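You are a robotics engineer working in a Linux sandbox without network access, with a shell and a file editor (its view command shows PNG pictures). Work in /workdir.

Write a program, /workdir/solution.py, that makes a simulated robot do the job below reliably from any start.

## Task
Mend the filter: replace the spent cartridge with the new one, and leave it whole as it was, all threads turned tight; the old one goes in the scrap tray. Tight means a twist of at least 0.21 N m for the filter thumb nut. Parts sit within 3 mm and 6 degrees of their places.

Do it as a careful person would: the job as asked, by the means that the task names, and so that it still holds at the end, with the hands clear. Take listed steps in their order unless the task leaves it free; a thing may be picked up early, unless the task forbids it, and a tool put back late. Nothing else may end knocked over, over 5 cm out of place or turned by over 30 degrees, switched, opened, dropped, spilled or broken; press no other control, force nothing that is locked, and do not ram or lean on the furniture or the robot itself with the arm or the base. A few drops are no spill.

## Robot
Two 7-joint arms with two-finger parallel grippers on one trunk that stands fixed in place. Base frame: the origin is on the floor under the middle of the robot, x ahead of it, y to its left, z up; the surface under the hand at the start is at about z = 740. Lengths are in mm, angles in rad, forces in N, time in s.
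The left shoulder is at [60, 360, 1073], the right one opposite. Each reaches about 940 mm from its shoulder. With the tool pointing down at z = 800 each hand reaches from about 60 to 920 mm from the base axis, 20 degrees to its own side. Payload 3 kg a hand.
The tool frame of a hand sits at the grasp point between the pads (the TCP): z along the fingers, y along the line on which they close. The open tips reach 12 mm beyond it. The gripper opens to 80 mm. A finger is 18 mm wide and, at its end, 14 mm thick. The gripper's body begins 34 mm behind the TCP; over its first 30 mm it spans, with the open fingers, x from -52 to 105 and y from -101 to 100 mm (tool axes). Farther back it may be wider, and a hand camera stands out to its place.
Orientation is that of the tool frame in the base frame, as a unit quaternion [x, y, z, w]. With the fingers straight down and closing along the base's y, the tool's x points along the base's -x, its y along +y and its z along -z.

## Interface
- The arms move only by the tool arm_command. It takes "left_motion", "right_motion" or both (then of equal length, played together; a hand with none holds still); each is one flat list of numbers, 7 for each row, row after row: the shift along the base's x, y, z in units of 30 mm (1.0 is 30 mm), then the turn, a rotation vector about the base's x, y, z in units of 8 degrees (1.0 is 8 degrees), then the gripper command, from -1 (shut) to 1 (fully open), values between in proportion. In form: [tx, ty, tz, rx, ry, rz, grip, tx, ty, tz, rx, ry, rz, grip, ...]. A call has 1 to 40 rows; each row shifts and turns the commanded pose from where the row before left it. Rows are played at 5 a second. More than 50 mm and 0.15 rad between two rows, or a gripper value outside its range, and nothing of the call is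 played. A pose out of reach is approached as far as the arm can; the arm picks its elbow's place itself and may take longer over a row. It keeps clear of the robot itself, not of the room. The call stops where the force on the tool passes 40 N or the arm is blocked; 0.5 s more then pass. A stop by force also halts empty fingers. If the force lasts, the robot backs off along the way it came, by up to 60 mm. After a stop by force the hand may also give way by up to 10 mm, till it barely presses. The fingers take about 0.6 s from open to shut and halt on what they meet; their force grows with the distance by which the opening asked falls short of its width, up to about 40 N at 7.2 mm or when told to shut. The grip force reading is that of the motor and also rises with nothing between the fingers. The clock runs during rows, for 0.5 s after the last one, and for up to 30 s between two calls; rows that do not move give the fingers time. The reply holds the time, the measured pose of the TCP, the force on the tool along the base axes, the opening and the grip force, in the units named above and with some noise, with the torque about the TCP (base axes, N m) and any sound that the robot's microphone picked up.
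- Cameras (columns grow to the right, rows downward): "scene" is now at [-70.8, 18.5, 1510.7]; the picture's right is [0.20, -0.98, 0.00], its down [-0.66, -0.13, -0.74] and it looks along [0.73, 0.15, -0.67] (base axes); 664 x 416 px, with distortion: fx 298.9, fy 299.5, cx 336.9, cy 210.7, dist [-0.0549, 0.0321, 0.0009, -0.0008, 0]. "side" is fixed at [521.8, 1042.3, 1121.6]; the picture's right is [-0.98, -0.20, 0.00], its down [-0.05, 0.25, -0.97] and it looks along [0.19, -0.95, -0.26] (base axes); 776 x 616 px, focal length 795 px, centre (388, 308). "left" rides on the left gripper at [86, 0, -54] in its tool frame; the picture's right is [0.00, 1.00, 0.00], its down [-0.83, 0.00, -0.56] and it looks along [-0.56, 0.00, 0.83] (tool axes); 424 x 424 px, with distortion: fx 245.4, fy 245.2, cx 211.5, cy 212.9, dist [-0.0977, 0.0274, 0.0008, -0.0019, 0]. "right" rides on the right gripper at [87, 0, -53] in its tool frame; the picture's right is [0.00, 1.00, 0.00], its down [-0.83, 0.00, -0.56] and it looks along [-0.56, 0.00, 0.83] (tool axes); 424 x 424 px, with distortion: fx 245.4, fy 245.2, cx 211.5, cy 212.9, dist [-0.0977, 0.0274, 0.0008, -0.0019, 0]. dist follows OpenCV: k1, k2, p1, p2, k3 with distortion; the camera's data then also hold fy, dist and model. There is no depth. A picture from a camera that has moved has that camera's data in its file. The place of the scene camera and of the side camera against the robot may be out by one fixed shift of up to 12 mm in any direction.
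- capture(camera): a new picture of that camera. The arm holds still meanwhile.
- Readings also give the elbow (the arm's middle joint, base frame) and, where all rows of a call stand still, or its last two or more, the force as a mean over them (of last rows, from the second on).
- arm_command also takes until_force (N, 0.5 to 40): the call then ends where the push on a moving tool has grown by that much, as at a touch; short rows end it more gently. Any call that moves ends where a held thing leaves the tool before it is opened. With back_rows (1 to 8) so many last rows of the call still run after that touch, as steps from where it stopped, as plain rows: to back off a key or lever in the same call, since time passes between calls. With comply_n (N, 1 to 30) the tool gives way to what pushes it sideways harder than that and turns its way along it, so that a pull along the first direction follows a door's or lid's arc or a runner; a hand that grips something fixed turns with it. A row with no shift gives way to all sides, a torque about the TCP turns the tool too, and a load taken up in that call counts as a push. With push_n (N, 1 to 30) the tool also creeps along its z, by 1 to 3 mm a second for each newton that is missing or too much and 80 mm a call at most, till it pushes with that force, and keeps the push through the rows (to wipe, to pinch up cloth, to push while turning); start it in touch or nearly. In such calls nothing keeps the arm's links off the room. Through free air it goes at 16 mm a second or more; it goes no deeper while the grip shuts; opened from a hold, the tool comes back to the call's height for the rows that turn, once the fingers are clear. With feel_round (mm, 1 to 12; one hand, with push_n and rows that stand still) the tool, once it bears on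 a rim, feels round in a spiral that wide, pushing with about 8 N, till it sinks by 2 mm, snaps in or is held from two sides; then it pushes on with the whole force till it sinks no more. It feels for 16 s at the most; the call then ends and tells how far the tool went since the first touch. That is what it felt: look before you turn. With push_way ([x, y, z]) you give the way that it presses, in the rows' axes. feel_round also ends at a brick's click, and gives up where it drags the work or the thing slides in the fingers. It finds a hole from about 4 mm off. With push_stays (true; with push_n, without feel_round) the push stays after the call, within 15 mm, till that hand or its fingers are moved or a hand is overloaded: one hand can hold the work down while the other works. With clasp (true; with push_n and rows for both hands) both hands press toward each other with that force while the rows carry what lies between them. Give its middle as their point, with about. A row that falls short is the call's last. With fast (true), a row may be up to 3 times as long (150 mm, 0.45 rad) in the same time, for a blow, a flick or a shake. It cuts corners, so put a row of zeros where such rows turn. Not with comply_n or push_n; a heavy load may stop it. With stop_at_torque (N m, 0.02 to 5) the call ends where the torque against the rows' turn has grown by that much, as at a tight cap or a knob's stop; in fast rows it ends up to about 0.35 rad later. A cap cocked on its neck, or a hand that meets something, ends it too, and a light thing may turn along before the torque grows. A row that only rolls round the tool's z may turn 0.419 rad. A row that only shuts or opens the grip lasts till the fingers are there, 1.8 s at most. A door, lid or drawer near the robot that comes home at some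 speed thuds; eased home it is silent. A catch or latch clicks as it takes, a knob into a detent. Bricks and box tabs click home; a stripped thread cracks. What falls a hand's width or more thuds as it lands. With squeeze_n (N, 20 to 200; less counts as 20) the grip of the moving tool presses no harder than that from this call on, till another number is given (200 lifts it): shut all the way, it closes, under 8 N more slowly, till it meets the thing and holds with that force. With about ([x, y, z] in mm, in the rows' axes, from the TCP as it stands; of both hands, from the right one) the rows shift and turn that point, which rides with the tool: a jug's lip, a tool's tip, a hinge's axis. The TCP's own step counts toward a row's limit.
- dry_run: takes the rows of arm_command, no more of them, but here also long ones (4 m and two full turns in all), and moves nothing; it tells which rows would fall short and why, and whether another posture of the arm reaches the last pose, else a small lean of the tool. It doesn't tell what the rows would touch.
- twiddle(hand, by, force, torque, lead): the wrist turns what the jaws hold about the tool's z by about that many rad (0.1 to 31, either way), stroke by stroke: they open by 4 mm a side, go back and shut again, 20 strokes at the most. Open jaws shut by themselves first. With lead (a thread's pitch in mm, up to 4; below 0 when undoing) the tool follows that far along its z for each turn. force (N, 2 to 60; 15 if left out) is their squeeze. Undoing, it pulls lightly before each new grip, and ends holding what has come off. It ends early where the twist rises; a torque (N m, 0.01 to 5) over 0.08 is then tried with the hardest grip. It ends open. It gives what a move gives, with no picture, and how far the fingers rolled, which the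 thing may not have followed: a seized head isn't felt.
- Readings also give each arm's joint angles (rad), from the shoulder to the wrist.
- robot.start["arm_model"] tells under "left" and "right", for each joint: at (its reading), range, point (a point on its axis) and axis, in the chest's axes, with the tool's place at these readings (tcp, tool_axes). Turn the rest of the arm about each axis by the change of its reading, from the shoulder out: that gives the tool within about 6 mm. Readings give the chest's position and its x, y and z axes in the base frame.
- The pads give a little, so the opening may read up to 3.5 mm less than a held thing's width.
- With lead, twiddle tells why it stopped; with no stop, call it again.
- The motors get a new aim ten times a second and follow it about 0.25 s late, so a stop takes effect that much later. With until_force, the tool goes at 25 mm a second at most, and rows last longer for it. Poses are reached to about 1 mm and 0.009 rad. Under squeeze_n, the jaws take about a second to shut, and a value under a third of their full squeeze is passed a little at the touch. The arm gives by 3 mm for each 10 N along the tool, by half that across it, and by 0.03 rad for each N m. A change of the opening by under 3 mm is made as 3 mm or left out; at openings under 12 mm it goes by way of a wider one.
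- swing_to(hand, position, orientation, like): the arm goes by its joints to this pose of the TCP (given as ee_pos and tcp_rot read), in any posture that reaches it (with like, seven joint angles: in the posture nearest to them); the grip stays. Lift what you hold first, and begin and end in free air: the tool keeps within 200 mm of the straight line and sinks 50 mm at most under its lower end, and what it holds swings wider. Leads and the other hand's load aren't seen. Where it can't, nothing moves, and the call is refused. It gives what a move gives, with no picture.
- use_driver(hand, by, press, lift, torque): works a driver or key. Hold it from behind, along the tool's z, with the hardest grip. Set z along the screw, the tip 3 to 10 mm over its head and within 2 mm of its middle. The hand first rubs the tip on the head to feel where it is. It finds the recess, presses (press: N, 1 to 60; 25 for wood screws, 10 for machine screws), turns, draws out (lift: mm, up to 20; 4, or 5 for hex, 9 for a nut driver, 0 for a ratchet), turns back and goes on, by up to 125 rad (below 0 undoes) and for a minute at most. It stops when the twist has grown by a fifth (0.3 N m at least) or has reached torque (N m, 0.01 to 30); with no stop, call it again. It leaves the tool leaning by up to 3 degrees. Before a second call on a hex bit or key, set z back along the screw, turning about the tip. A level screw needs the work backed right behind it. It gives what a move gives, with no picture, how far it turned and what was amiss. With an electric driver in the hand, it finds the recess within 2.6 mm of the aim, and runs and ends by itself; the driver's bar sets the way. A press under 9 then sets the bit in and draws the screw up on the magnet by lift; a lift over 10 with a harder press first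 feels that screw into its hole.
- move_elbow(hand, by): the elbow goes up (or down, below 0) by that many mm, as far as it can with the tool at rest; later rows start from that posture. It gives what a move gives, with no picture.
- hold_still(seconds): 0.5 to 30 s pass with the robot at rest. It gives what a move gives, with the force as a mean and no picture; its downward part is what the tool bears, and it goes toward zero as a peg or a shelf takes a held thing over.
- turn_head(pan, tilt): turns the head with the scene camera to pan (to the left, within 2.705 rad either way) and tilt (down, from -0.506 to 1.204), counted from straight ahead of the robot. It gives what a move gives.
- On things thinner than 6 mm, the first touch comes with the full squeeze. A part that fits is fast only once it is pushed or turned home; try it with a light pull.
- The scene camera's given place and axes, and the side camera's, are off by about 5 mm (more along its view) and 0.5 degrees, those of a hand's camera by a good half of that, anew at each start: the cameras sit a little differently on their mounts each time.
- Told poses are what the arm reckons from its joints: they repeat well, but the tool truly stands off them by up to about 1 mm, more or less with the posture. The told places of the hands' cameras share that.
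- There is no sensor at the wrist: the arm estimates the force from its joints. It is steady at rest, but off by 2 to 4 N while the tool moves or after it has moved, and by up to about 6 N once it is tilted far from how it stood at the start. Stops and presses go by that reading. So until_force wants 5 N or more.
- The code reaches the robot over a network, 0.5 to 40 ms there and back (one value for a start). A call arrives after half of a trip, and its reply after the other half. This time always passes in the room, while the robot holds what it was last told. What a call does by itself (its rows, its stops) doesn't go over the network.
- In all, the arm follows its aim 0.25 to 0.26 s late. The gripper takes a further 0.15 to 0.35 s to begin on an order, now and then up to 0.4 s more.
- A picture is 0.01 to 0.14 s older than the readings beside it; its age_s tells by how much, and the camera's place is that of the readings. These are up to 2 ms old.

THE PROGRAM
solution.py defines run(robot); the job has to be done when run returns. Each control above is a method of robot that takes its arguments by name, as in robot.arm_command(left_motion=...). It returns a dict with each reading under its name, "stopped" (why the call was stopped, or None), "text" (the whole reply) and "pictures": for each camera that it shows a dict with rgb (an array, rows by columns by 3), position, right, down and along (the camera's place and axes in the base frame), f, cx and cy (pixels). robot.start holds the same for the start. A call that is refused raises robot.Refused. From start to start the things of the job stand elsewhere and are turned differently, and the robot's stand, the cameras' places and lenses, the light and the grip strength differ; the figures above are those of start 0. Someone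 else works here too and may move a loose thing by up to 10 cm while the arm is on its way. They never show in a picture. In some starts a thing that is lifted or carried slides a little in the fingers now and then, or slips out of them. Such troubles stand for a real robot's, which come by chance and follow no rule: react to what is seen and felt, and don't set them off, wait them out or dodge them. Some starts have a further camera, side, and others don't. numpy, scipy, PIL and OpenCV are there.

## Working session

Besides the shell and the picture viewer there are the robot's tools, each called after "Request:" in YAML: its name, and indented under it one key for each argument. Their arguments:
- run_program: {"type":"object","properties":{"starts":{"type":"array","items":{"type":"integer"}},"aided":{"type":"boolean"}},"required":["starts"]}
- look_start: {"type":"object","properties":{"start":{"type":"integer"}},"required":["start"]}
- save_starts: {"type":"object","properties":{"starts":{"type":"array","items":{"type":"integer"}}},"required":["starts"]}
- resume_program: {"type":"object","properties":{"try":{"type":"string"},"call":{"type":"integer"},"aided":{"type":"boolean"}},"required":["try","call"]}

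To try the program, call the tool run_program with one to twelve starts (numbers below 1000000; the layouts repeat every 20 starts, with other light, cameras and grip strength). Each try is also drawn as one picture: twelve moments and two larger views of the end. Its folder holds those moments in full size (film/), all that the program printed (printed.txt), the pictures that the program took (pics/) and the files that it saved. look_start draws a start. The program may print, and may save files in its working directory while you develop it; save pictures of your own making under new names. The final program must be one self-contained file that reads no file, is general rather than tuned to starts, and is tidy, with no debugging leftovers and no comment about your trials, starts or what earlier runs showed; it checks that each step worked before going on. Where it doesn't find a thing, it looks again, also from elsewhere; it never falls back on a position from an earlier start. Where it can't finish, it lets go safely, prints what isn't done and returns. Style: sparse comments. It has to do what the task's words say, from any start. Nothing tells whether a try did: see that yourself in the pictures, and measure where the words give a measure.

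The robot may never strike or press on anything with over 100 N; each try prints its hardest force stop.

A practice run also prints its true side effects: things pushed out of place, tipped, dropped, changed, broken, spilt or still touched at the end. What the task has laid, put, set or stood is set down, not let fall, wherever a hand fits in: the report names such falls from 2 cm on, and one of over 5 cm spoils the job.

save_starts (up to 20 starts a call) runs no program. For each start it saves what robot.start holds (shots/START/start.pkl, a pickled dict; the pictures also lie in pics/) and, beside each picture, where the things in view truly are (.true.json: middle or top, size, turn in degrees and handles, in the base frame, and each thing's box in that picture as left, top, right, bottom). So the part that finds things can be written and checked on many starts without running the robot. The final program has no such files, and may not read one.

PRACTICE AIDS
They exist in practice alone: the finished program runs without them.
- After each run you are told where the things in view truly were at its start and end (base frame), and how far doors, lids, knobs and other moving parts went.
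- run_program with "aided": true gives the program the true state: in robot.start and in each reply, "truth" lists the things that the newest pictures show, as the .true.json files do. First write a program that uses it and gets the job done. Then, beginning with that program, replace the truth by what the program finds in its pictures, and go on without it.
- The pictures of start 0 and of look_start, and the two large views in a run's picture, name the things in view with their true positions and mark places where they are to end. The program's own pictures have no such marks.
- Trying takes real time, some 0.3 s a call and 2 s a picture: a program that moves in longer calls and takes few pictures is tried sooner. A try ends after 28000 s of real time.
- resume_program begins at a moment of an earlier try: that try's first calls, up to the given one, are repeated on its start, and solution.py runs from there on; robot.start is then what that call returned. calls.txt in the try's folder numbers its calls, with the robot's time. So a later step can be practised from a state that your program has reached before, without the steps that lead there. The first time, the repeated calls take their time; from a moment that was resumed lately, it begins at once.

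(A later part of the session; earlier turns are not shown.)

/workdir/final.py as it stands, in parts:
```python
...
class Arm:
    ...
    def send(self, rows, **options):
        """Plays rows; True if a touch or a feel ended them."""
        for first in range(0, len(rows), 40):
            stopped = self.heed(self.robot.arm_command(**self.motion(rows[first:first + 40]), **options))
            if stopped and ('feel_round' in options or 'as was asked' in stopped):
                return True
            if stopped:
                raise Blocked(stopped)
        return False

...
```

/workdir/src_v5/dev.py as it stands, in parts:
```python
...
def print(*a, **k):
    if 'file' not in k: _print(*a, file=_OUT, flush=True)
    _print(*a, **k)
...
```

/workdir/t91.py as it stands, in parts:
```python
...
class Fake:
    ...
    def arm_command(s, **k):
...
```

Request:
run_program:
  starts: [219,220,221,222,223,224,225,226,227,228,229,230]

```text
start 219: the program ran to its end; ended at 945 s after 410 calls; force stops 2, the hardest at 40 N; side effects: none; picture: runs/072_start219/film.png
truly, at the start (base frame, mm): filter head middle [670.0, 65.0, 828.0], turned -73.0 degrees; new cartridge middle [646.0, -103.0, 786.0], turned 42.0 degrees; pressure plate middle [670.0, 65.0, 874.0], turned -73.0 degrees; filter bowl middle [670.0, 65.0, 840.0], turned -73.0 degrees; filter thumb nut middle [670.0, 65.0, 896.0], turned -73.0 degrees; spent cartridge middle [670.0, 65.0, 828.0], turned -73.0 degrees; scrap top [596.0, 236.0, 753.0], turned -86.0 degrees; scrap tray middle [596.0, 236.0, 764.0], turned -86.0 degrees
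truly, at the end (base frame, mm): filter head middle [670.0, 65.0, 828.0], turned -73.0 degrees; new cartridge middle [671.0, 65.0, 828.0], turned 165.0 degrees; pressure plate middle [671.0, 66.0, 874.0], turned -75.0 degrees; filter bowl middle [670.0, 65.0, 840.0], turned -73.0 degrees; filter thumb nut middle [670.0, 65.0, 896.0], turned -69.0 degrees; spent cartridge middle [579.0, 232.0, 790.0], turned -60.0 degrees; scrap top [596.0, 236.0, 753.0], turned -86.0 degrees
Setback: stopped in row 14 (left hand): the force on the tool passed its limit at 40 N (the readings are from after the stop); the commanded pose is now the measured one
Setback: stopped in row 14 (left hand): the force on the tool passed its limit at 40 N (the readings are from after the stop); the commanded pose is now the measured one
Setback: the pressure plate slipped out
Setback: the new cartridge slipped out
Setback: the new cartridge slipped out
The filter has its new cartridge and is tight; the spent one is in the scrap tray.

start 220: the program ran to its end; ended at 814 s after 311 calls; force stops 0; side effects: none; picture: runs/072_start220/film.png
truly, at the start (base frame, mm): filter head middle [711.0, 113.0, 828.0], turned -67.0 degrees; new cartridge middle [637.0, -82.0, 786.0], turned -92.0 degrees; pressure plate middle [711.0, 113.0, 874.0], turned -67.0 degrees; filter bowl middle [711.0, 113.0, 840.0], turned -67.0 degrees; filter thumb nut middle [711.0, 113.0, 896.0], turned -67.0 degrees; spent cartridge middle [711.0, 113.0, 828.0], turned -67.0 degrees; scrap top [639.0, 321.0, 753.0], turned -85.0 degrees; scrap tray middle [639.0, 321.0, 764.0], turned -85.0 degrees
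truly, at the end (base frame, mm): filter head middle [709.0, 114.0, 828.0], turned -68.0 degrees; new cartridge middle [710.0, 115.0, 828.0], turned -77.0 degrees; pressure plate middle [710.0, 114.0, 874.0], turned -69.0 degrees; filter bowl middle [710.0, 114.0, 840.0], turned -67.0 degrees; filter thumb nut middle [709.0, 114.0, 896.0], turned -68.0 degrees; spent cartridge middle [633.0, 322.0, 790.0], turned -54.0 degrees; scrap top [637.0, 323.0, 753.0], turned -85.0 degrees
The filter has its new cartridge and is tight; the spent one is in the scrap tray.

start 221: the program ran to its end; ended at 804 s after 295 calls; force stops 0; side effects: none; picture: runs/072_start221/film.png
truly, at the start (base frame, mm): filter head middle [663.0, 42.0, 828.0], turned -88.0 degrees; new cartridge middle [543.0, -106.0, 786.0], turned -67.0 degrees; pressure plate middle [663.0, 42.0, 874.0], turned -88.0 degrees; filter bowl middle [663.0, 42.0, 840.0], turned -88.0 degrees; filter thumb nut middle [663.0, 42.0, 896.0], turned -88.0 degrees; spent cartridge middle [663.0, 42.0, 828.0], turned -88.0 degrees; scrap top [614.0, 239.0, 753.0], turned -91.0 degrees; scrap tray middle [614.0, 239.0, 764.0], turned -91.0 degrees; water filter leaflet middle [902.0, 222.0, 873.0], turned -93.0 degrees
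truly, at the end (base frame, mm): filter head middle [662.0, 43.0, 828.0], turned -88.0 degrees; new cartridge middle [662.0, 43.0, 828.0], turned -67.0 degrees; pressure plate middle [663.0, 43.0, 874.0], turned -88.0 degrees; filter bowl middle [663.0, 42.0, 840.0], turned -88.0 degrees; filter thumb nut middle [662.0, 43.0, 896.0], turned -76.0 degrees; spent cartridge middle [605.0, 237.0, 790.0], turned -74.0 degrees; scrap top [614.0, 239.0, 753.0], turned -91.0 degrees
The filter has its new cartridge and is tight; the spent one is in the scrap tray.

start 222: the program ran to its end; ended at 910 s after 363 calls; force stops 0; side effects: none; picture: runs/072_start222/film.png
truly, at the start (base frame, mm): filter head middle [622.0, 20.0, 828.0], turned -98.0 degrees; new cartridge middle [596.0, -178.0, 786.0], turned -169.0 degrees; pressure plate middle [622.0, 20.0, 874.0], turned -98.0 degrees; filter bowl middle [622.0, 20.0, 840.0], turned -98.0 degrees; filter thumb nut middle [622.0, 20.0, 896.0], turned -98.0 degrees; spent cartridge middle [622.0, 20.0, 828.0], turned -98.0 degrees; scrap top [590.0, 231.0, 753.0], turned -91.0 degrees; scrap tray middle [590.0, 231.0, 764.0], turned -91.0 degrees; filter parts board middle [627.0, 30.0, 744.0], turned -91.0 degrees
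truly, at the end (base frame, mm): filter head middle [622.0, 20.0, 828.0], turned -98.0 degrees; new cartridge middle [623.0, 20.0, 828.0], turned -169.0 degrees; pressure plate middle [623.0, 20.0, 874.0], turned -103.0 degrees; filter bowl middle [623.0, 20.0, 840.0], turned -99.0 degrees; filter thumb nut middle [622.0, 20.0, 896.0], turned -78.0 degrees; spent cartridge middle [581.0, 228.0, 790.0], turned -86.0 degrees; scrap top [590.0, 231.0, 753.0], turned -91.0 degrees
Setback: the thumb nut slipped out
Setback: the thumb nut has moved
The filter has its new cartridge and is tight; the spent one is in the scrap tray.

start 223: the program ran to its end; ended at 805 s after 295 calls; force stops 0; side effects: none; picture: runs/072_start223/film.png
truly, at the start (base frame, mm): filter head middle [638.0, 53.0, 828.0], turned -97.0 degrees; new cartridge middle [558.0, -112.0, 786.0], turned -78.0 degrees; pressure plate middle [638.0, 53.0, 874.0], turned -97.0 degrees; filter bowl middle [638.0, 53.0, 840.0], turned -97.0 degrees; filter thumb nut middle [638.0, 53.0, 896.0], turned -97.0 degrees; spent cartridge middle [638.0, 53.0, 828.0], turned -97.0 degrees; scrap top [644.0, 245.0, 753.0], turned -93.0 degrees; scrap tray middle [644.0, 245.0, 764.0], turned -93.0 degrees; filter parts board middle [675.0, 43.0, 744.0], turned -93.0 degrees
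truly, at the end (base frame, mm): filter head middle [637.0, 53.0, 828.0], turned -97.0 degrees; new cartridge middle [637.0, 54.0, 828.0], turned -63.0 degrees; pressure plate middle [637.0, 53.0, 874.0], turned -98.0 degrees; filter bowl middle [637.0, 52.0, 840.0], turned -104.0 degrees; filter thumb nut middle [637.0, 53.0, 896.0], turned -98.0 degrees; spent cartridge middle [630.0, 244.0, 790.0], turned -83.0 degrees; scrap top [643.0, 245.0, 753.0], turned -93.0 degrees
Setback: the bowl slipped out
The filter has its new cartridge and is tight; the spent one is in the scrap tray.

start 224: the program ran to its end; ended at 910 s after 371 calls; force stops 0; side effects: none; picture: runs/072_start224/film.png
truly, at the start (base frame, mm): filter head middle [640.0, 125.0, 828.0], turned -76.0 degrees; new cartridge middle [645.0, -73.0, 786.0], turned 135.0 degrees; pressure plate middle [640.0, 125.0, 874.0], turned -76.0 degrees; filter bowl middle [640.0, 125.0, 840.0], turned -76.0 degrees; filter thumb nut middle [640.0, 125.0, 896.0], turned -76.0 degrees; spent cartridge middle [640.0, 125.0, 828.0], turned -76.0 degrees; scrap top [595.0, 292.0, 753.0], turned -87.0 degrees; filter parts board middle [645.0, 94.0, 744.0], turned -87.0 degrees; scrap tray middle [595.0, 292.0, 764.0], turned -87.0 degrees
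truly, at the end (base frame, mm): filter head middle [640.0, 125.0, 828.0], turned -76.0 degrees; new cartridge middle [641.0, 125.0, 828.0], turned 150.0 degrees; pressure plate middle [640.0, 124.0, 874.0], turned -77.0 degrees; filter bowl middle [640.0, 124.0, 840.0], turned -78.0 degrees; filter thumb nut middle [640.0, 125.0, 896.0], turned -68.0 degrees; spent cartridge middle [583.0, 290.0, 790.0], turned -60.0 degrees; scrap top [595.0, 292.0, 753.0], turned -87.0 degrees
Setback: the bowl slipped out
Setback: the pressure plate slipped out
Setback: the pressure plate has moved
The filter has its new cartridge and is tight; the spent one is in the scrap tray.

start 225: the program ran to its end; ended at 823 s after 308 calls; force stops 0; side effects: none; picture: runs/072_start225/film.png
truly, at the start (base frame, mm): filter head middle [727.0, 63.0, 828.0], turned -74.0 degrees; new cartridge middle [632.0, -71.0, 786.0], turned -85.0 degrees; pressure plate middle [727.0, 63.0, 874.0], turned -74.0 degrees; filter bowl middle [727.0, 63.0, 840.0], turned -74.0 degrees; filter thumb nut middle [727.0, 63.0, 896.0], turned -74.0 degrees; spent cartridge middle [727.0, 63.0, 828.0], turned -74.0 degrees; scrap top [675.0, 261.0, 753.0], turned -86.0 degrees; scrap tray middle [675.0, 261.0, 764.0], turned -86.0 degrees; filter parts board middle [730.0, 65.0, 744.0], turned -86.0 degrees
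truly, at the end (base frame, mm): filter head middle [728.0, 63.0, 828.0], turned -75.0 degrees; new cartridge middle [728.0, 64.0, 828.0], turned -86.0 degrees; pressure plate middle [728.0, 63.0, 874.0], turned -75.0 degrees; filter bowl middle [729.0, 64.0, 840.0], turned -76.0 degrees; filter thumb nut middle [728.0, 63.0, 896.0], turned -66.0 degrees; spent cartridge middle [666.0, 260.0, 790.0], turned -61.0 degrees; scrap top [675.0, 261.0, 753.0], turned -86.0 degrees
Setback: the thumb nut has moved
The filter has its new cartridge and is tight; the spent one is in the scrap tray.

start 226: the program ran to its end; ended at 839 s after 314 calls; force stops 0; side effects: none; picture: runs/072_start226/film.png
truly, at the start (base frame, mm): filter head middle [716.0, -9.0, 828.0], turned -84.0 degrees; new cartridge middle [554.0, -253.0, 786.0], turned 62.0 degrees; pressure plate middle [716.0, -9.0, 874.0], turned -84.0 degrees; filter bowl middle [716.0, -9.0, 840.0], turned -84.0 degrees; filter thumb nut middle [716.0, -9.0, 896.0], turned -84.0 degrees; spent cartridge middle [716.0, -9.0, 828.0], turned -84.0 degrees; scrap top [643.0, 174.0, 753.0], turned -91.0 degrees; scrap tray middle [643.0, 174.0, 764.0], turned -91.0 degrees
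truly, at the end (base frame, mm): filter head middle [716.0, -9.0, 828.0], turned -84.0 degrees; new cartridge middle [716.0, -10.0, 828.0], turned 77.0 degrees; pressure plate middle [716.0, -10.0, 874.0], turned -84.0 degrees; filter bowl middle [716.0, -11.0, 840.0], turned -84.0 degrees; filter thumb nut middle [716.0, -9.0, 896.0], turned -73.0 degrees; spent cartridge middle [627.0, 174.0, 790.0], turned -83.0 degrees; scrap top [643.0, 174.0, 753.0], turned -91.0 degrees
The filter has its new cartridge and is tight; the spent one is in the scrap tray.

start 227: the program ran to its end; ended at 806 s after 293 calls; force stops 0; side effects: none; picture: runs/072_start227/film.png
truly, at the start (base frame, mm): filter head middle [615.0, -1.0, 828.0], turned -112.0 degrees; new cartridge middle [582.0, -140.0, 786.0], turned 137.0 degrees; pressure plate middle [615.0, -1.0, 874.0], turned -112.0 degrees; filter bowl middle [615.0, -1.0, 840.0], turned -112.0 degrees; filter thumb nut middle [615.0, -1.0, 896.0], turned -112.0 degrees; spent cartridge middle [615.0, -1.0, 828.0], turned -112.0 degrees; scrap top [619.0, 174.0, 753.0], turned -96.0 degrees; scrap tray middle [619.0, 174.0, 764.0], turned -96.0 degrees; water filter leaflet middle [913.0, 230.0, 873.0], turned -91.0 degrees
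truly, at the end (base frame, mm): filter head middle [615.0, -1.0, 828.0], turned -112.0 degrees; new cartridge middle [615.0, 0.0, 828.0], turned 151.0 degrees; pressure plate middle [616.0, 0.0, 874.0], turned -108.0 degrees; filter bowl middle [615.0, 0.0, 840.0], turned -112.0 degrees; filter thumb nut middle [615.0, -1.0, 896.0], turned -90.0 degrees; spent cartridge middle [605.0, 182.0, 790.0], turned -106.0 degrees; scrap top [619.0, 175.0, 753.0], turned -96.0 degrees
The filter has its new cartridge and is tight; the spent one is in the scrap tray.

start 228: the program ran to its end; ended at 810 s after 297 calls; force stops 0; side effects: none; picture: runs/072_start228/film.png
truly, at the start (base frame, mm): filter head middle [671.0, 48.0, 828.0], turned -96.0 degrees; new cartridge middle [648.0, -155.0, 786.0], turned 74.0 degrees; pressure plate middle [671.0, 48.0, 874.0], turned -96.0 degrees; filter bowl middle [671.0, 48.0, 840.0], turned -96.0 degrees; filter thumb nut middle [671.0, 48.0, 896.0], turned -96.0 degrees; spent cartridge middle [671.0, 48.0, 828.0], turned -96.0 degrees; scrap top [653.0, 232.0, 753.0], turned -93.0 degrees; scrap tray middle [653.0, 232.0, 764.0], turned -93.0 degrees; filter parts board middle [683.0, 30.0, 744.0], turned -93.0 degrees
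truly, at the end (base frame, mm): filter head middle [671.0, 48.0, 828.0], turned -96.0 degrees; new cartridge middle [672.0, 48.0, 828.0], turned 89.0 degrees; pressure plate middle [671.0, 48.0, 874.0], turned -96.0 degrees; filter bowl middle [671.0, 47.0, 840.0], turned -97.0 degrees; filter thumb nut middle [671.0, 48.0, 896.0], turned -101.0 degrees; spent cartridge middle [642.0, 232.0, 790.0], turned -82.0 degrees; scrap top [653.0, 232.0, 753.0], turned -93.0 degrees
The filter has its new cartridge and is tight; the spent one is in the scrap tray.

start 229: the program ran to its end; ended at 892 s after 380 calls; force stops 0; side effects: none; picture: runs/072_start229/film.png
truly, at the start (base frame, mm): filter head middle [676.0, -33.0, 828.0], turned -81.0 degrees; new cartridge middle [475.0, -125.0, 760.0], turned 104.0 degrees; pressure plate middle [676.0, -33.0, 874.0], turned -81.0 degrees; filter bowl middle [676.0, -33.0, 840.0], turned -81.0 degrees; filter thumb nut middle [676.0, -33.0, 896.0], turned -81.0 degrees; spent cartridge middle [676.0, -33.0, 828.0], turned -81.0 degrees; scrap top [591.0, 160.0, 753.0], turned -85.0 degrees; scrap tray middle [591.0, 160.0, 764.0], turned -85.0 degrees; water filter leaflet middle [922.0, 204.0, 873.0], turned -92.0 degrees; filter parts board middle [649.0, -35.0, 744.0], turned -85.0 degrees
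truly, at the end (base frame, mm): filter head middle [675.0, -33.0, 828.0], turned -81.0 degrees; new cartridge middle [676.0, -33.0, 828.0], turned 150.0 degrees; pressure plate middle [675.0, -34.0, 874.0], turned -80.0 degrees; filter bowl middle [676.0, -33.0, 840.0], turned -81.0 degrees; filter thumb nut middle [675.0, -33.0, 896.0], turned -62.0 degrees; spent cartridge middle [584.0, 155.0, 790.0], turned -88.0 degrees; scrap top [591.0, 160.0, 753.0], turned -85.0 degrees
The filter has its new cartridge and is tight; the spent one is in the scrap tray.

start 230: the program ran to its end; ended at 838 s after 308 calls; force stops 0; side effects: none; picture: runs/072_start230/film.png
truly, at the start (base frame, mm): filter head middle [674.0, 65.0, 828.0], turned -76.0 degrees; new cartridge middle [585.0, -197.0, 786.0], turned 77.0 degrees; pressure plate middle [674.0, 65.0, 874.0], turned -76.0 degrees; filter bowl middle [674.0, 65.0, 840.0], turned -76.0 degrees; filter thumb nut middle [674.0, 65.0, 896.0], turned -76.0 degrees; spent cartridge middle [674.0, 65.0, 828.0], turned -76.0 degrees; scrap top [665.0, 237.0, 753.0], turned -99.0 degrees; scrap tray middle [665.0, 237.0, 764.0], turned -99.0 degrees; filter parts board middle [673.0, 33.0, 744.0], turned -99.0 degrees
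truly, at the end (base frame, mm): filter head middle [674.0, 65.0, 828.0], turned -76.0 degrees; new cartridge middle [674.0, 65.0, 828.0], turned 92.0 degrees; pressure plate middle [674.0, 65.0, 874.0], turned -76.0 degrees; filter bowl middle [675.0, 64.0, 840.0], turned -77.0 degrees; filter thumb nut middle [674.0, 65.0, 896.0], turned -80.0 degrees; spent cartridge middle [653.0, 237.0, 790.0], turned -60.0 degrees; scrap top [665.0, 237.0, 753.0], turned -99.0 degrees
The filter has its new cartridge and is tight; the spent one is in the scrap tray.
```

View /workdir/runs/072_start219/film.png

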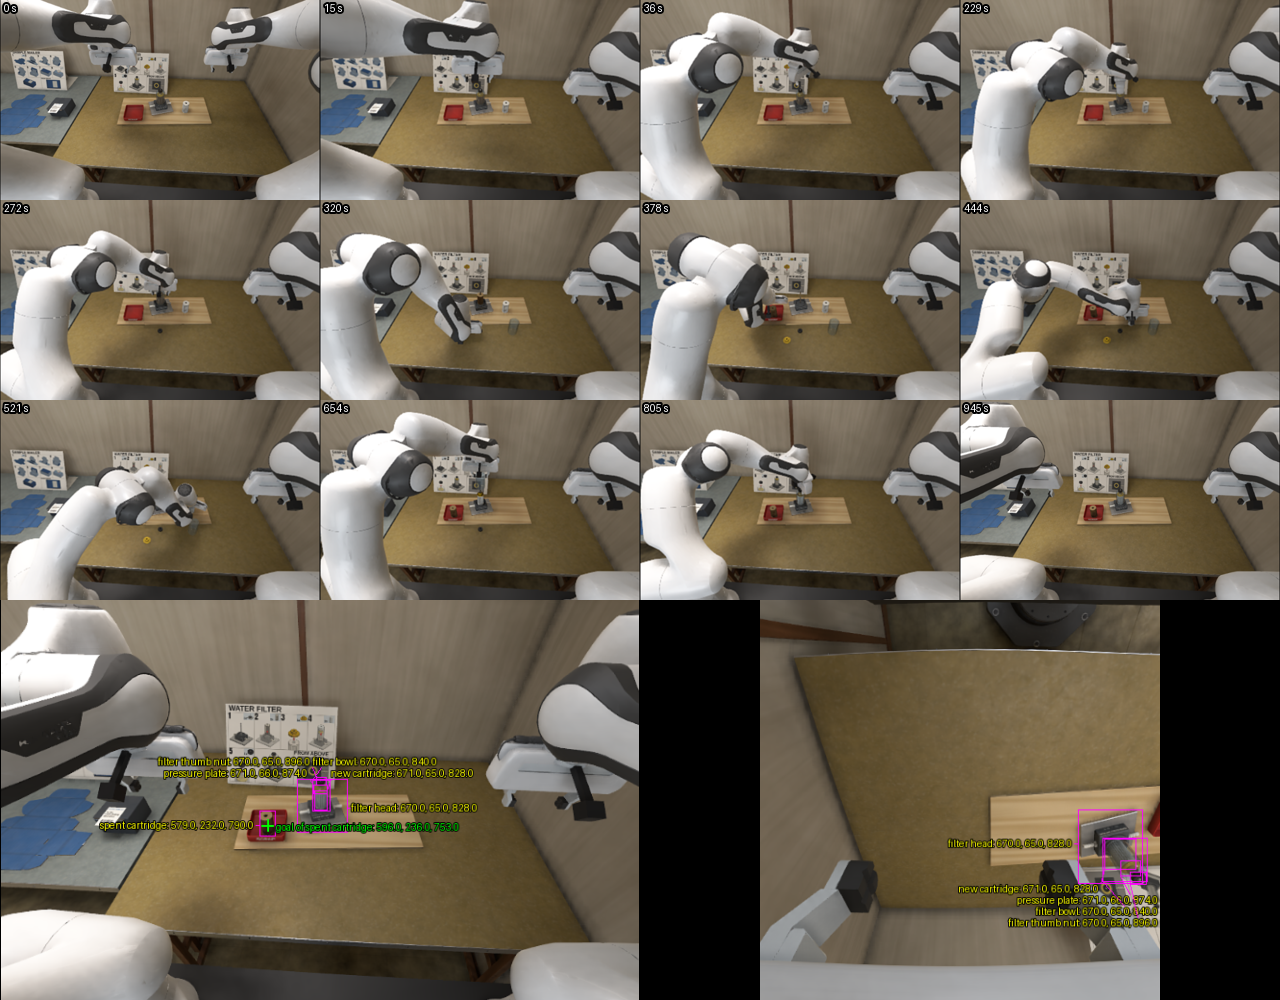

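```bash
cd /workdir && awk 'NR>=60 && NR<=200' runs/072_start219/calls.txt | tr '\n' ';' | sed 's/arm_command/A/g'; echo; ls runs/072_start219/pics | grep png | tr '\n' ' '
```

```text
60 267.1 s dry_run;61 268.4 s A;62 268.4 s capture;63 271.7 s A;64 273.3 s A;65 273.4 s dry_run;66 275.8 s A;67 283.1 s A;68 288.2 s A;69 288.9 s A;70 290.6 s A;71 291.7 s A;72 293.0 s A;73 293.8 s A;74 297.3 s A;75 297.3 s capture;76 301.1 s A;77 301.1 s capture;78 303.3 s A;79 303.4 s capture;80 303.4 s dry_run;81 304.7 s A;82 304.7 s capture;83 307.0 s A;84 308.3 s A;85 308.4 s dry_run;86 309.8 s A;87 316.7 s A;88 319.9 s A;89 319.9 s dry_run;90 320.9 s A;91 322.2 s A;92 325.3 s A;93 325.4 s dry_run;94 326.4 s A;95 328.1 s A;96 328.6 s A;97 329.9 s A;98 332.4 s A;99 333.4 s A;100 335.1 s A;101 335.1 s capture;102 339.8 s A;103 339.9 s capture;104 341.7 s A;105 341.7 s capture;106 345.6 s A;107 345.6 s capture;108 349.4 s A;109 349.5 s capture;110 351.7 s A;111 351.7 s capture;112 351.8 s dry_run;113 353.7 s A;114 353.7 s capture;115 356.3 s A;116 358.0 s A;117 358.0 s dry_run;118 360.4 s A;119 366.3 s A;120 366.3 s capture;121 368.5 s A;122 372.6 s A;123 373.4 s A;124 374.9 s A;125 376.1 s A;126 377.6 s A;127 378.8 s A;128 380.6 s move_elbow;129 383.7 s A;130 383.7 s capture;131 386.6 s move_elbow;132 389.8 s A;133 389.8 s capture;134 391.6 s move_elbow;135 392.7 s A;136 392.7 s capture;137 396.1 s A;138 396.2 s capture;139 400.9 s A;140 400.9 s capture;141 402.5 s A;142 402.5 s capture;143 405.3 s A;144 405.3 s capture;145 405.4 s dry_run;146 407.7 s A;147 407.7 s capture;148 410.1 s A;149 410.1 s capture;150 411.7 s A;151 411.7 s dry_run;152 412.9 s A;153 415.8 s A;154 417.3 s A;155 419.8 s A;156 422.1 s A;157 422.1 s capture;158 424.8 s move_elbow;159 426.8 s A;160 426.8 s capture;161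 428.3 s move_elbow;162 429.4 s A;163 429.4 s capture;164 430.8 s move_elbow;165 433.1 s A;166 433.1 s capture;167 433.3 s dry_run;168 434.3 s move_elbow;169 436.2 s A;170 436.2 s capture;171 439.9 s A;172 439.9 s capture;173 441.6 s A;174 441.7 s dry_run;175 441.8 s dry_run;176 441.8 s dry_run;177 441.8 s dry_run;178 441.9 s dry_run;179 442.1 s dry_run;180 442.1 s dry_run;181 442.4 s dry_run;182 442.4 s dry_run;183 442.5 s dry_run;184 442.5 s dry_run;185 442.6 s dry_run;186 444.5 s dry_run;187 445.6 s A;188 449.9 s A;189 453.7 s A;190 454.4 s A;191 455.8 s A;192 456.9 s A;193 458.4 s A;194 459.1 s A;195 460.4 s move_elbow;196 464.1 s A;197 465.8 s move_elbow;198 469.8 s A;199 469.8 s capture;200 472.5 s A;
000_left.png 000_right.png 000_scene.png 000_side.png 011_scene.png 015_left.png 017_left.png 020_left.png 022_left.png 024_left.png 027_left.png 030_left.png 032_left.png 035_left.png 037_left.png 058_left.png 060_left.png 062_left.png 073_left.png 088_left.png 090_left.png 092_left.png 096_left.png 116_left.png 119_left.png 121_left.png 123_left.png 125_left.png 127_left.png 130_left.png 137_left.png 148_left.png 151_left.png 154_left.png 156_left.png 159_left.png 161_left.png 163_left.png 166_left.png 168_left.png 177_left.png 180_left.png 183_left.png 186_left.png 190_left.png 192_left.png 221_left.png 223_left.png 225_left.png 227_left.png 230_left.png 232_left.png 242_left.png 244_left.png 246_left.png 249_left.png 251_left.png 263_left.png 265_left.png 267_left.png 269_left.png 272_left.png 274_left.png 280_left.png 281_left.png 283_left.png 292_left.png 294_left.png 298_left.png 300_left.png 302_left.png 304_left.png 307_left.png 309_left.png 314_left.png 315_left.png 325_left.png 327_left.png 329_left.png 331_left.png 333_left.png 335_left.png 338_left.png 340_left.png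 346_left.png 347_left.png 358_left.png 360_left.png 362_left.png 372_left.png 374_left.png 376_left.png 379_left.png 381_left.png 386_left.png 387_left.png 397_left.png 399_left.png 401_left.png 412_left.png 414_left.png 417_left.png 438_left.png 440_left.png 442_left.png 
```

```bash
cd /workdir && cat > solution.py <<'EOF'
import cv2, numpy as np
def run(robot):
    s = robot.start
    print(s['text'][:700])
    for cam in ('side', 'left'):
        try: r = robot.capture(camera=cam)
        except robot.Refused as e: print(e); continue
        for t in r.get('truth', []):
            if 'plate' in t['name']: print(cam, t)
    for k in range(12):
        r = robot.arm_command(left_motion=[0, 0, -0.05, 0, 0, 0, -1] * (8 if k == 0 else 1), until_force=7)
        print(r['left_ee_pos'], r['left_ft_force'], r['left_gripper_width'], r['stopped'], r['left_elbow'])
        if r['stopped']: break
    for cam in ('side', 'left', 'scene'):
        try: r = robot.capture(camera=cam)
        except robot.Refused as e: print(e); continue
        for t in r.get('truth', []):
            if 'plate' in t['name']: print(cam, t)
EOF
```

```text
(no output)
```

Request:
resume_program:
  try: "072_start219"
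  call: 87
  aided: true

```text
start 219: the program ran to its end; ended at 327 s after 17 calls; force stops 0; side effects: wf plate is still touched; picture: runs/073_start219/film.png
truly, at the start (base frame, mm): filter head middle [670.0, 65.0, 828.0], turned -73.0 degrees; new cartridge middle [646.0, -103.0, 786.0], turned 42.0 degrees; pressure plate middle [670.0, 65.0, 874.0], turned -73.0 degrees; filter bowl middle [670.0, 65.0, 840.0], turned -73.0 degrees; filter thumb nut middle [670.0, 65.0, 896.0], turned -73.0 degrees; spent cartridge middle [670.0, 65.0, 828.0], turned -73.0 degrees; scrap top [596.0, 236.0, 753.0], turned -86.0 degrees; scrap tray middle [596.0, 236.0, 764.0], turned -86.0 degrees
truly, at the end (base frame, mm): filter head middle [670.0, 65.0, 828.0], turned -73.0 degrees; new cartridge middle [646.0, -103.0, 786.0], turned 42.0 degrees; pressure plate middle [435.0, 143.0, 748.0], turned -74.0 degrees; filter bowl middle [484.0, -140.0, 789.0], turned -73.0 degrees; filter thumb nut middle [471.0, 55.0, 748.0], turned -15.0 degrees; spent cartridge middle [671.0, 66.0, 828.0], turned -73.0 degrees; scrap top [596.0, 236.0, 753.0], turned -86.0 degrees; scrap tray middle [596.0, 236.0, 764.0], turned -86.0 degrees; filter parts board middle [650.0, 39.0, 744.0], turned -86.0 degrees
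clock: 316.7
left_ee_pos: [433.8, 143.1, 779.2]
left_tcp_rot: [0.002, 1.0, 0.001, 0.001]
left_ft_force: [0.7, -1.2, 1.7]
left_torque: [0.25, 0.07, -0.08]
left_gripper_width: 22.3
left_gripper_force: 39.2
left_joint angles: [0.389, 0.339, 0.103, 2.59, -0.168, 0.216, 0.648]
left_elbow: [226.0, 283.3, 1343.8]
right_ee_pos: [329.8, -340.0, 1150.3]
right_tcp_rot: [0.003, 1.0, 0.0, -0.001]
right_ft_force: [0.3, 0.9, 0.2]
right_torque: [-0.17, 0.16, 0.1]
right_gripper_width: 80.1
right_gripper_force: 0.0
right_joint angles: [0.061, -0.948, 0.009, 2.646, 0.009, 1.445, 0.073]
right_elbow: [-147.9, -372.0, 1324.0]
left joints allow a turn about the tool's z of: [5.061, -2.443]
chest position: [-0.1, -
side {'name': 'pressure plate', 'centre': [434.0, 143.0, 765.0], 'size': [44.0, 44.0, 16.0], 'yaw': -74.0, 'tilt': 0, 'foot_top_z': [757.0, 773.0]}
left {'name': 'pressure plate', 'centre': [434.0, 143.0, 765.0], 'size': [44.0, 44.0, 16.0], 'yaw': -74.0, 'tilt': 0, 'foot_top_z': [757.0, 773.0]}
[433.8, 143.0, 767.4] [-1.6, -1.0, 2.5] 22.3 None [234.8, 278.0, 1336.1]
[433.9, 143.0, 766.2] [-1.4, -3.0, 1.0] 22.3 None [236.1, 277.0, 1335.9]
[434.0, 143.0, 764.3] [-0.2, -2.0, 2.7] 22.3 None [237.0, 275.9, 1334.0]
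[434.1, 142.8, 763.1] [-1.3, -2.1, 3.2] 22.3 None [238.0, 275.9, 1333.8]
[434.0, 143.0, 762.3] [-1.2, -2.0, 3.2] 22.3 None [239.0, 276.1, 1333.0]
[434.1, 143.0, 762.3] [-2.3, -1.2, 8.3] 22.3 None [239.0, 276.1, 1333.0]
[434.1, 143.0, 762.3] [-3.9, -0.1, 13.8] 22.3 None [239.0, 276.1, 1333.0]
[434.2, 142.9, 762.3] [-4.4, 0.3, 16.5] 22.3 None [238.9, 275.1, 1332.9]
[434.3, 142.8, 762.3] [-5.9, 1.2, 21.8] 22.3 None [238.9, 275.1, 1332.9]
[434.3, 142.8, 762.3] [-4.1, 2.0, 23.9] 22.3 None [238.9, 275.1, 1332.9]
[434.3, 142.8, 762.3] [-5.6, 2.7, 28.4] 22.3 None [238.9, 275.1, 1332.9]
[434.4, 142.8, 762.3] [-6.5, 3.6, 32.1] 22.3 None [238.9, 275.1, 1332.9]
side {'name': 'pressure plate', 'centre': [435.0, 143.0, 748.0], 'size': [44.0, 44.0, 16.0], 'yaw': -74.0, 'tilt': 0, 'foot_top_z': [740.0, 756.0]}
left {'name': 'pressure plate', 'centre': [435.0, 143.0, 748.0], 'size': [44.0, 44.0, 16.0], 'yaw': -74.0, 'tilt': 0, 'foot_top_z': [740.0, 756.0]}
scene {'name': 'pressure plate', 'centre': [435.0, 143.0, 748.0], 'size': [44.0, 44.0, 16.0], 'yaw': -74.0, 'tilt': 0, 'foot_top_z': [740.0, 756.0]}
```

```bash
cd /workdir && cp final_v6.py solution.py; ls runs/073*/pics | grep png; cat runs/073*/printed.txt
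```

```text
103_side.png
104_left.png
118_side.png
119_left.png
120_scene.png
clock: 316.7
left_ee_pos: [433.8, 143.1, 779.2]
left_tcp_rot: [0.002, 1.0, 0.001, 0.001]
left_ft_force: [0.7, -1.2, 1.7]
left_torque: [0.25, 0.07, -0.08]
left_gripper_width: 22.3
left_gripper_force: 39.2
left_joint angles: [0.389, 0.339, 0.103, 2.59, -0.168, 0.216, 0.648]
left_elbow: [226.0, 283.3, 1343.8]
right_ee_pos: [329.8, -340.0, 1150.3]
right_tcp_rot: [0.003, 1.0, 0.0, -0.001]
right_ft_force: [0.3, 0.9, 0.2]
right_torque: [-0.17, 0.16, 0.1]
right_gripper_width: 80.1
right_gripper_force: 0.0
right_joint angles: [0.061, -0.948, 0.009, 2.646, 0.009, 1.445, 0.073]
right_elbow: [-147.9, -372.0, 1324.0]
left joints allow a turn about the tool's z of: [5.061, -2.443]
chest position: [-0.1, -
side {'name': 'pressure plate', 'centre': [434.0, 143.0, 765.0], 'size': [44.0, 44.0, 16.0], 'yaw': -74.0, 'tilt': 0, 'foot_top_z': [757.0, 773.0]}
left {'name': 'pressure plate', 'centre': [434.0, 143.0, 765.0], 'size': [44.0, 44.0, 16.0], 'yaw': -74.0, 'tilt': 0, 'foot_top_z': [757.0, 773.0]}
[433.8, 143.0, 767.4] [-1.6, -1.0, 2.5] 22.3 None [234.8, 278.0, 1336.1]
[433.9, 143.0, 766.2] [-1.4, -3.0, 1.0] 22.3 None [236.1, 277.0, 1335.9]
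[434.0, 143.0, 764.3] [-0.2, -2.0, 2.7] 22.3 None [237.0, 275.9, 1334.0]
[434.1, 142.8, 763.1] [-1.3, -2.1, 3.2] 22.3 None [238.0, 275.9, 1333.8]
[434.0, 143.0, 762.3] [-1.2, -2.0, 3.2] 22.3 None [239.0, 276.1, 1333.0]
[434.1, 143.0, 762.3] [-2.3, -1.2, 8.3] 22.3 None [239.0, 276.1, 1333.0]
[434.1, 143.0, 762.3] [-3.9, -0.1, 13.8] 22.3 None [239.0, 276.1, 1333.0]
[434.2, 142.9, 762.3] [-4.4, 0.3, 16.5] 22.3 None [238.9, 275.1, 1332.9]
[434.3, 142.8, 762.3] [-5.9, 1.2, 21.8] 22.3 None [238.9, 275.1, 1332.9]
[434.3, 142.8, 762.3] [-4.1, 2.0, 23.9] 22.3 None [238.9, 275.1, 1332.9]
[434.3, 142.8, 762.3] [-5.6, 2.7, 28.4] 22.3 None [238.9, 275.1, 1332.9]
[434.4, 142.8, 762.3] [-6.5, 3.6, 32.1] 22.3 None [238.9, 275.1, 1332.9]
side {'name': 'pressure plate', 'centre': [435.0, 143.0, 748.0], 'size': [44.0, 44.0, 16.0], 'yaw': -74.0, 'tilt': 0, 'foot_top_z': [740.0, 756.0]}
left {'name': 'pressure plate', 'centre': [435.0, 143.0, 748.0], 'size': [44.0, 44.0, 16.0], 'yaw': -74.0, 'tilt': 0, 'foot_top_z': [740.0, 756.0]}
scene {'name': 'pressure plate', 'centre': [435.0, 143.0, 748.0], 'size': [44.0, 44.0, 16.0], 'yaw': -74.0, 'tilt': 0, 'foot_top_z': [740.0, 756.0]}
```

```bash
cd /workdir && cat > solution.py <<'EOF'
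import cv2, numpy as np
def run(robot):
    r = robot.start
    print(r['left_ee_pos'], r['left_ft_force'], r['left_gripper_width'], r['stopped'])
    for step in (1.5, 1.5, 1.0, 1.0, 0.6, 0.6, 1.5, 2.5, 2.5):
        r = robot.arm_command(left_motion=[0, 0, (770 - r['left_ee_pos'][2]) / 30, 0, 0, 0, -1])
        r = robot.arm_command(left_motion=[0, 0, -step / 30, 0, 0, 0, -1] * int(20 / step), until_force=7)
        print(step, r['left_ee_pos'], r['left_ft_force'], r['left_gripper_width'], r['stopped'])
EOF
```

```text
(no output)
```

Request:
resume_program:
  try: "072_start219"
  call: 88
  aided: true

```text
start 219: the program ran to its end; ended at 353 s after 18 calls; force stops 0; side effects: wf plate is still touched; picture: runs/074_start219/film.png
truly, at the start (base frame, mm): filter head middle [670.0, 65.0, 828.0], turned -73.0 degrees; new cartridge middle [646.0, -103.0, 786.0], turned 42.0 degrees; pressure plate middle [670.0, 65.0, 874.0], turned -73.0 degrees; filter bowl middle [670.0, 65.0, 840.0], turned -73.0 degrees; filter thumb nut middle [670.0, 65.0, 896.0], turned -73.0 degrees; spent cartridge middle [670.0, 65.0, 828.0], turned -73.0 degrees; scrap top [596.0, 236.0, 753.0], turned -86.0 degrees; scrap tray middle [596.0, 236.0, 764.0], turned -86.0 degrees
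truly, at the end (base frame, mm): filter head middle [670.0, 65.0, 828.0], turned -73.0 degrees; new cartridge middle [646.0, -103.0, 786.0], turned 42.0 degrees; pressure plate middle [434.0, 143.0, 748.0], turned -73.0 degrees; filter bowl middle [484.0, -140.0, 789.0], turned -73.0 degrees; filter thumb nut middle [471.0, 55.0, 748.0], turned -15.0 degrees; spent cartridge middle [671.0, 66.0, 828.0], turned -73.0 degrees; scrap top [596.0, 236.0, 753.0], turned -86.0 degrees; scrap tray middle [596.0, 236.0, 764.0], turned -86.0 degrees; filter parts board middle [650.0, 39.0, 744.0], turned -86.0 degrees
[433.9, 142.7, 759.9] [-0.6, -0.5, 3.2] 22.4 stopped in row 16 (left hand): the force on the tool changed by as much as was asked; the commanded pose now lies on the row's line, as far along as the tool got
1.5 [433.7, 142.8, 759.9] [0.5, -0.5, 0.4] 22.4 stopped in row 8 (left hand): the force on the tool changed by as much as was asked; the commanded pose now lies on the row's line, as far along as the tool got
1.5 [433.7, 142.4, 759.9] [-0.4, -1.1, 1.5] 22.4 stopped in row 9 (left hand): the force on the tool changed by as much as was asked; the commanded pose now lies on the row's line, as far along as the tool got
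1.0 [433.4, 142.6, 759.7] [0.5, -0.8, 0.9] 22.4 stopped in row 13 (left hand): the force on the tool changed by as much as was asked; the commanded pose now lies on the row's line, as far along as the tool got
1.0 [433.7, 142.8, 759.8] [0.9, -1.2, 1.2] 22.4 stopped in row 13 (left hand): the force on the tool changed by as much as was asked; the commanded pose now lies on the row's line, as far along as the tool got
0.6 [433.6, 143.2, 759.6] [0.1, -0.8, 2.2] 22.4 stopped in row 19 (left hand): the force on the tool changed by as much as was asked; the commanded pose now lies on the row's line, as far along as the tool got
0.6 [433.4, 142.5, 759.7] [0.1, -0.8, 1.4] 22.4 stopped in row 22 (left hand): the force on the tool changed by as much as was asked; the commanded pose now lies on the row's line, as far along as the tool got
1.5 [433.4, 142.6, 759.6] [-0.5, -0.4, 2.1] 22.4 stopped in row 10 (left hand): the force on the tool changed by as much as was asked; the commanded pose now lies on the row's line, as far along as the tool got
2.5 [433.3, 142.8, 759.7] [0.9, -1.1, 2.6] 22.4 stopped in row 7 (left hand): the force on the tool changed by as much as was asked; the commanded pose now lies on the row's line, as far along as the tool got
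2.5 [433.6, 142.6, 759.5] [-0.6, 0.0, 3.1] 22.4 stopped in row 6 (left hand): the force on the tool changed by as much as was asked; the commanded pose now lies on the row's line, as far along as the tool got
```

```bash
cd /workdir && cp final_v6.py solution.py; cat runs/074*/printed.txt
```

```text
[433.9, 142.7, 759.9] [-0.6, -0.5, 3.2] 22.4 stopped in row 16 (left hand): the force on the tool changed by as much as was asked; the commanded pose now lies on the row's line, as far along as the tool got
1.5 [433.7, 142.8, 759.9] [0.5, -0.5, 0.4] 22.4 stopped in row 8 (left hand): the force on the tool changed by as much as was asked; the commanded pose now lies on the row's line, as far along as the tool got
1.5 [433.7, 142.4, 759.9] [-0.4, -1.1, 1.5] 22.4 stopped in row 9 (left hand): the force on the tool changed by as much as was asked; the commanded pose now lies on the row's line, as far along as the tool got
1.0 [433.4, 142.6, 759.7] [0.5, -0.8, 0.9] 22.4 stopped in row 13 (left hand): the force on the tool changed by as much as was asked; the commanded pose now lies on the row's line, as far along as the tool got
1.0 [433.7, 142.8, 759.8] [0.9, -1.2, 1.2] 22.4 stopped in row 13 (left hand): the force on the tool changed by as much as was asked; the commanded pose now lies on the row's line, as far along as the tool got
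0.6 [433.6, 143.2, 759.6] [0.1, -0.8, 2.2] 22.4 stopped in row 19 (left hand): the force on the tool changed by as much as was asked; the commanded pose now lies on the row's line, as far along as the tool got
0.6 [433.4, 142.5, 759.7] [0.1, -0.8, 1.4] 22.4 stopped in row 22 (left hand): the force on the tool changed by as much as was asked; the commanded pose now lies on the row's line, as far along as the tool got
1.5 [433.4, 142.6, 759.6] [-0.5, -0.4, 2.1] 22.4 stopped in row 10 (left hand): the force on the tool changed by as much as was asked; the commanded pose now lies on the row's line, as far along as the tool got
2.5 [433.3, 142.8, 759.7] [0.9, -1.1, 2.6] 22.4 stopped in row 7 (left hand): the force on the tool changed by as much as was asked; the commanded pose now lies on the row's line, as far along as the tool got
2.5 [433.6, 142.6, 759.5] [-0.6, 0.0, 3.1] 22.4 stopped in row 6 (left hand): the force on the tool changed by as much as was asked; the commanded pose now lies on the row's line, as far along as the tool got
```

```bash
cd /workdir && cmp final_v6.py solution.py && echo same
```

```text
same
```

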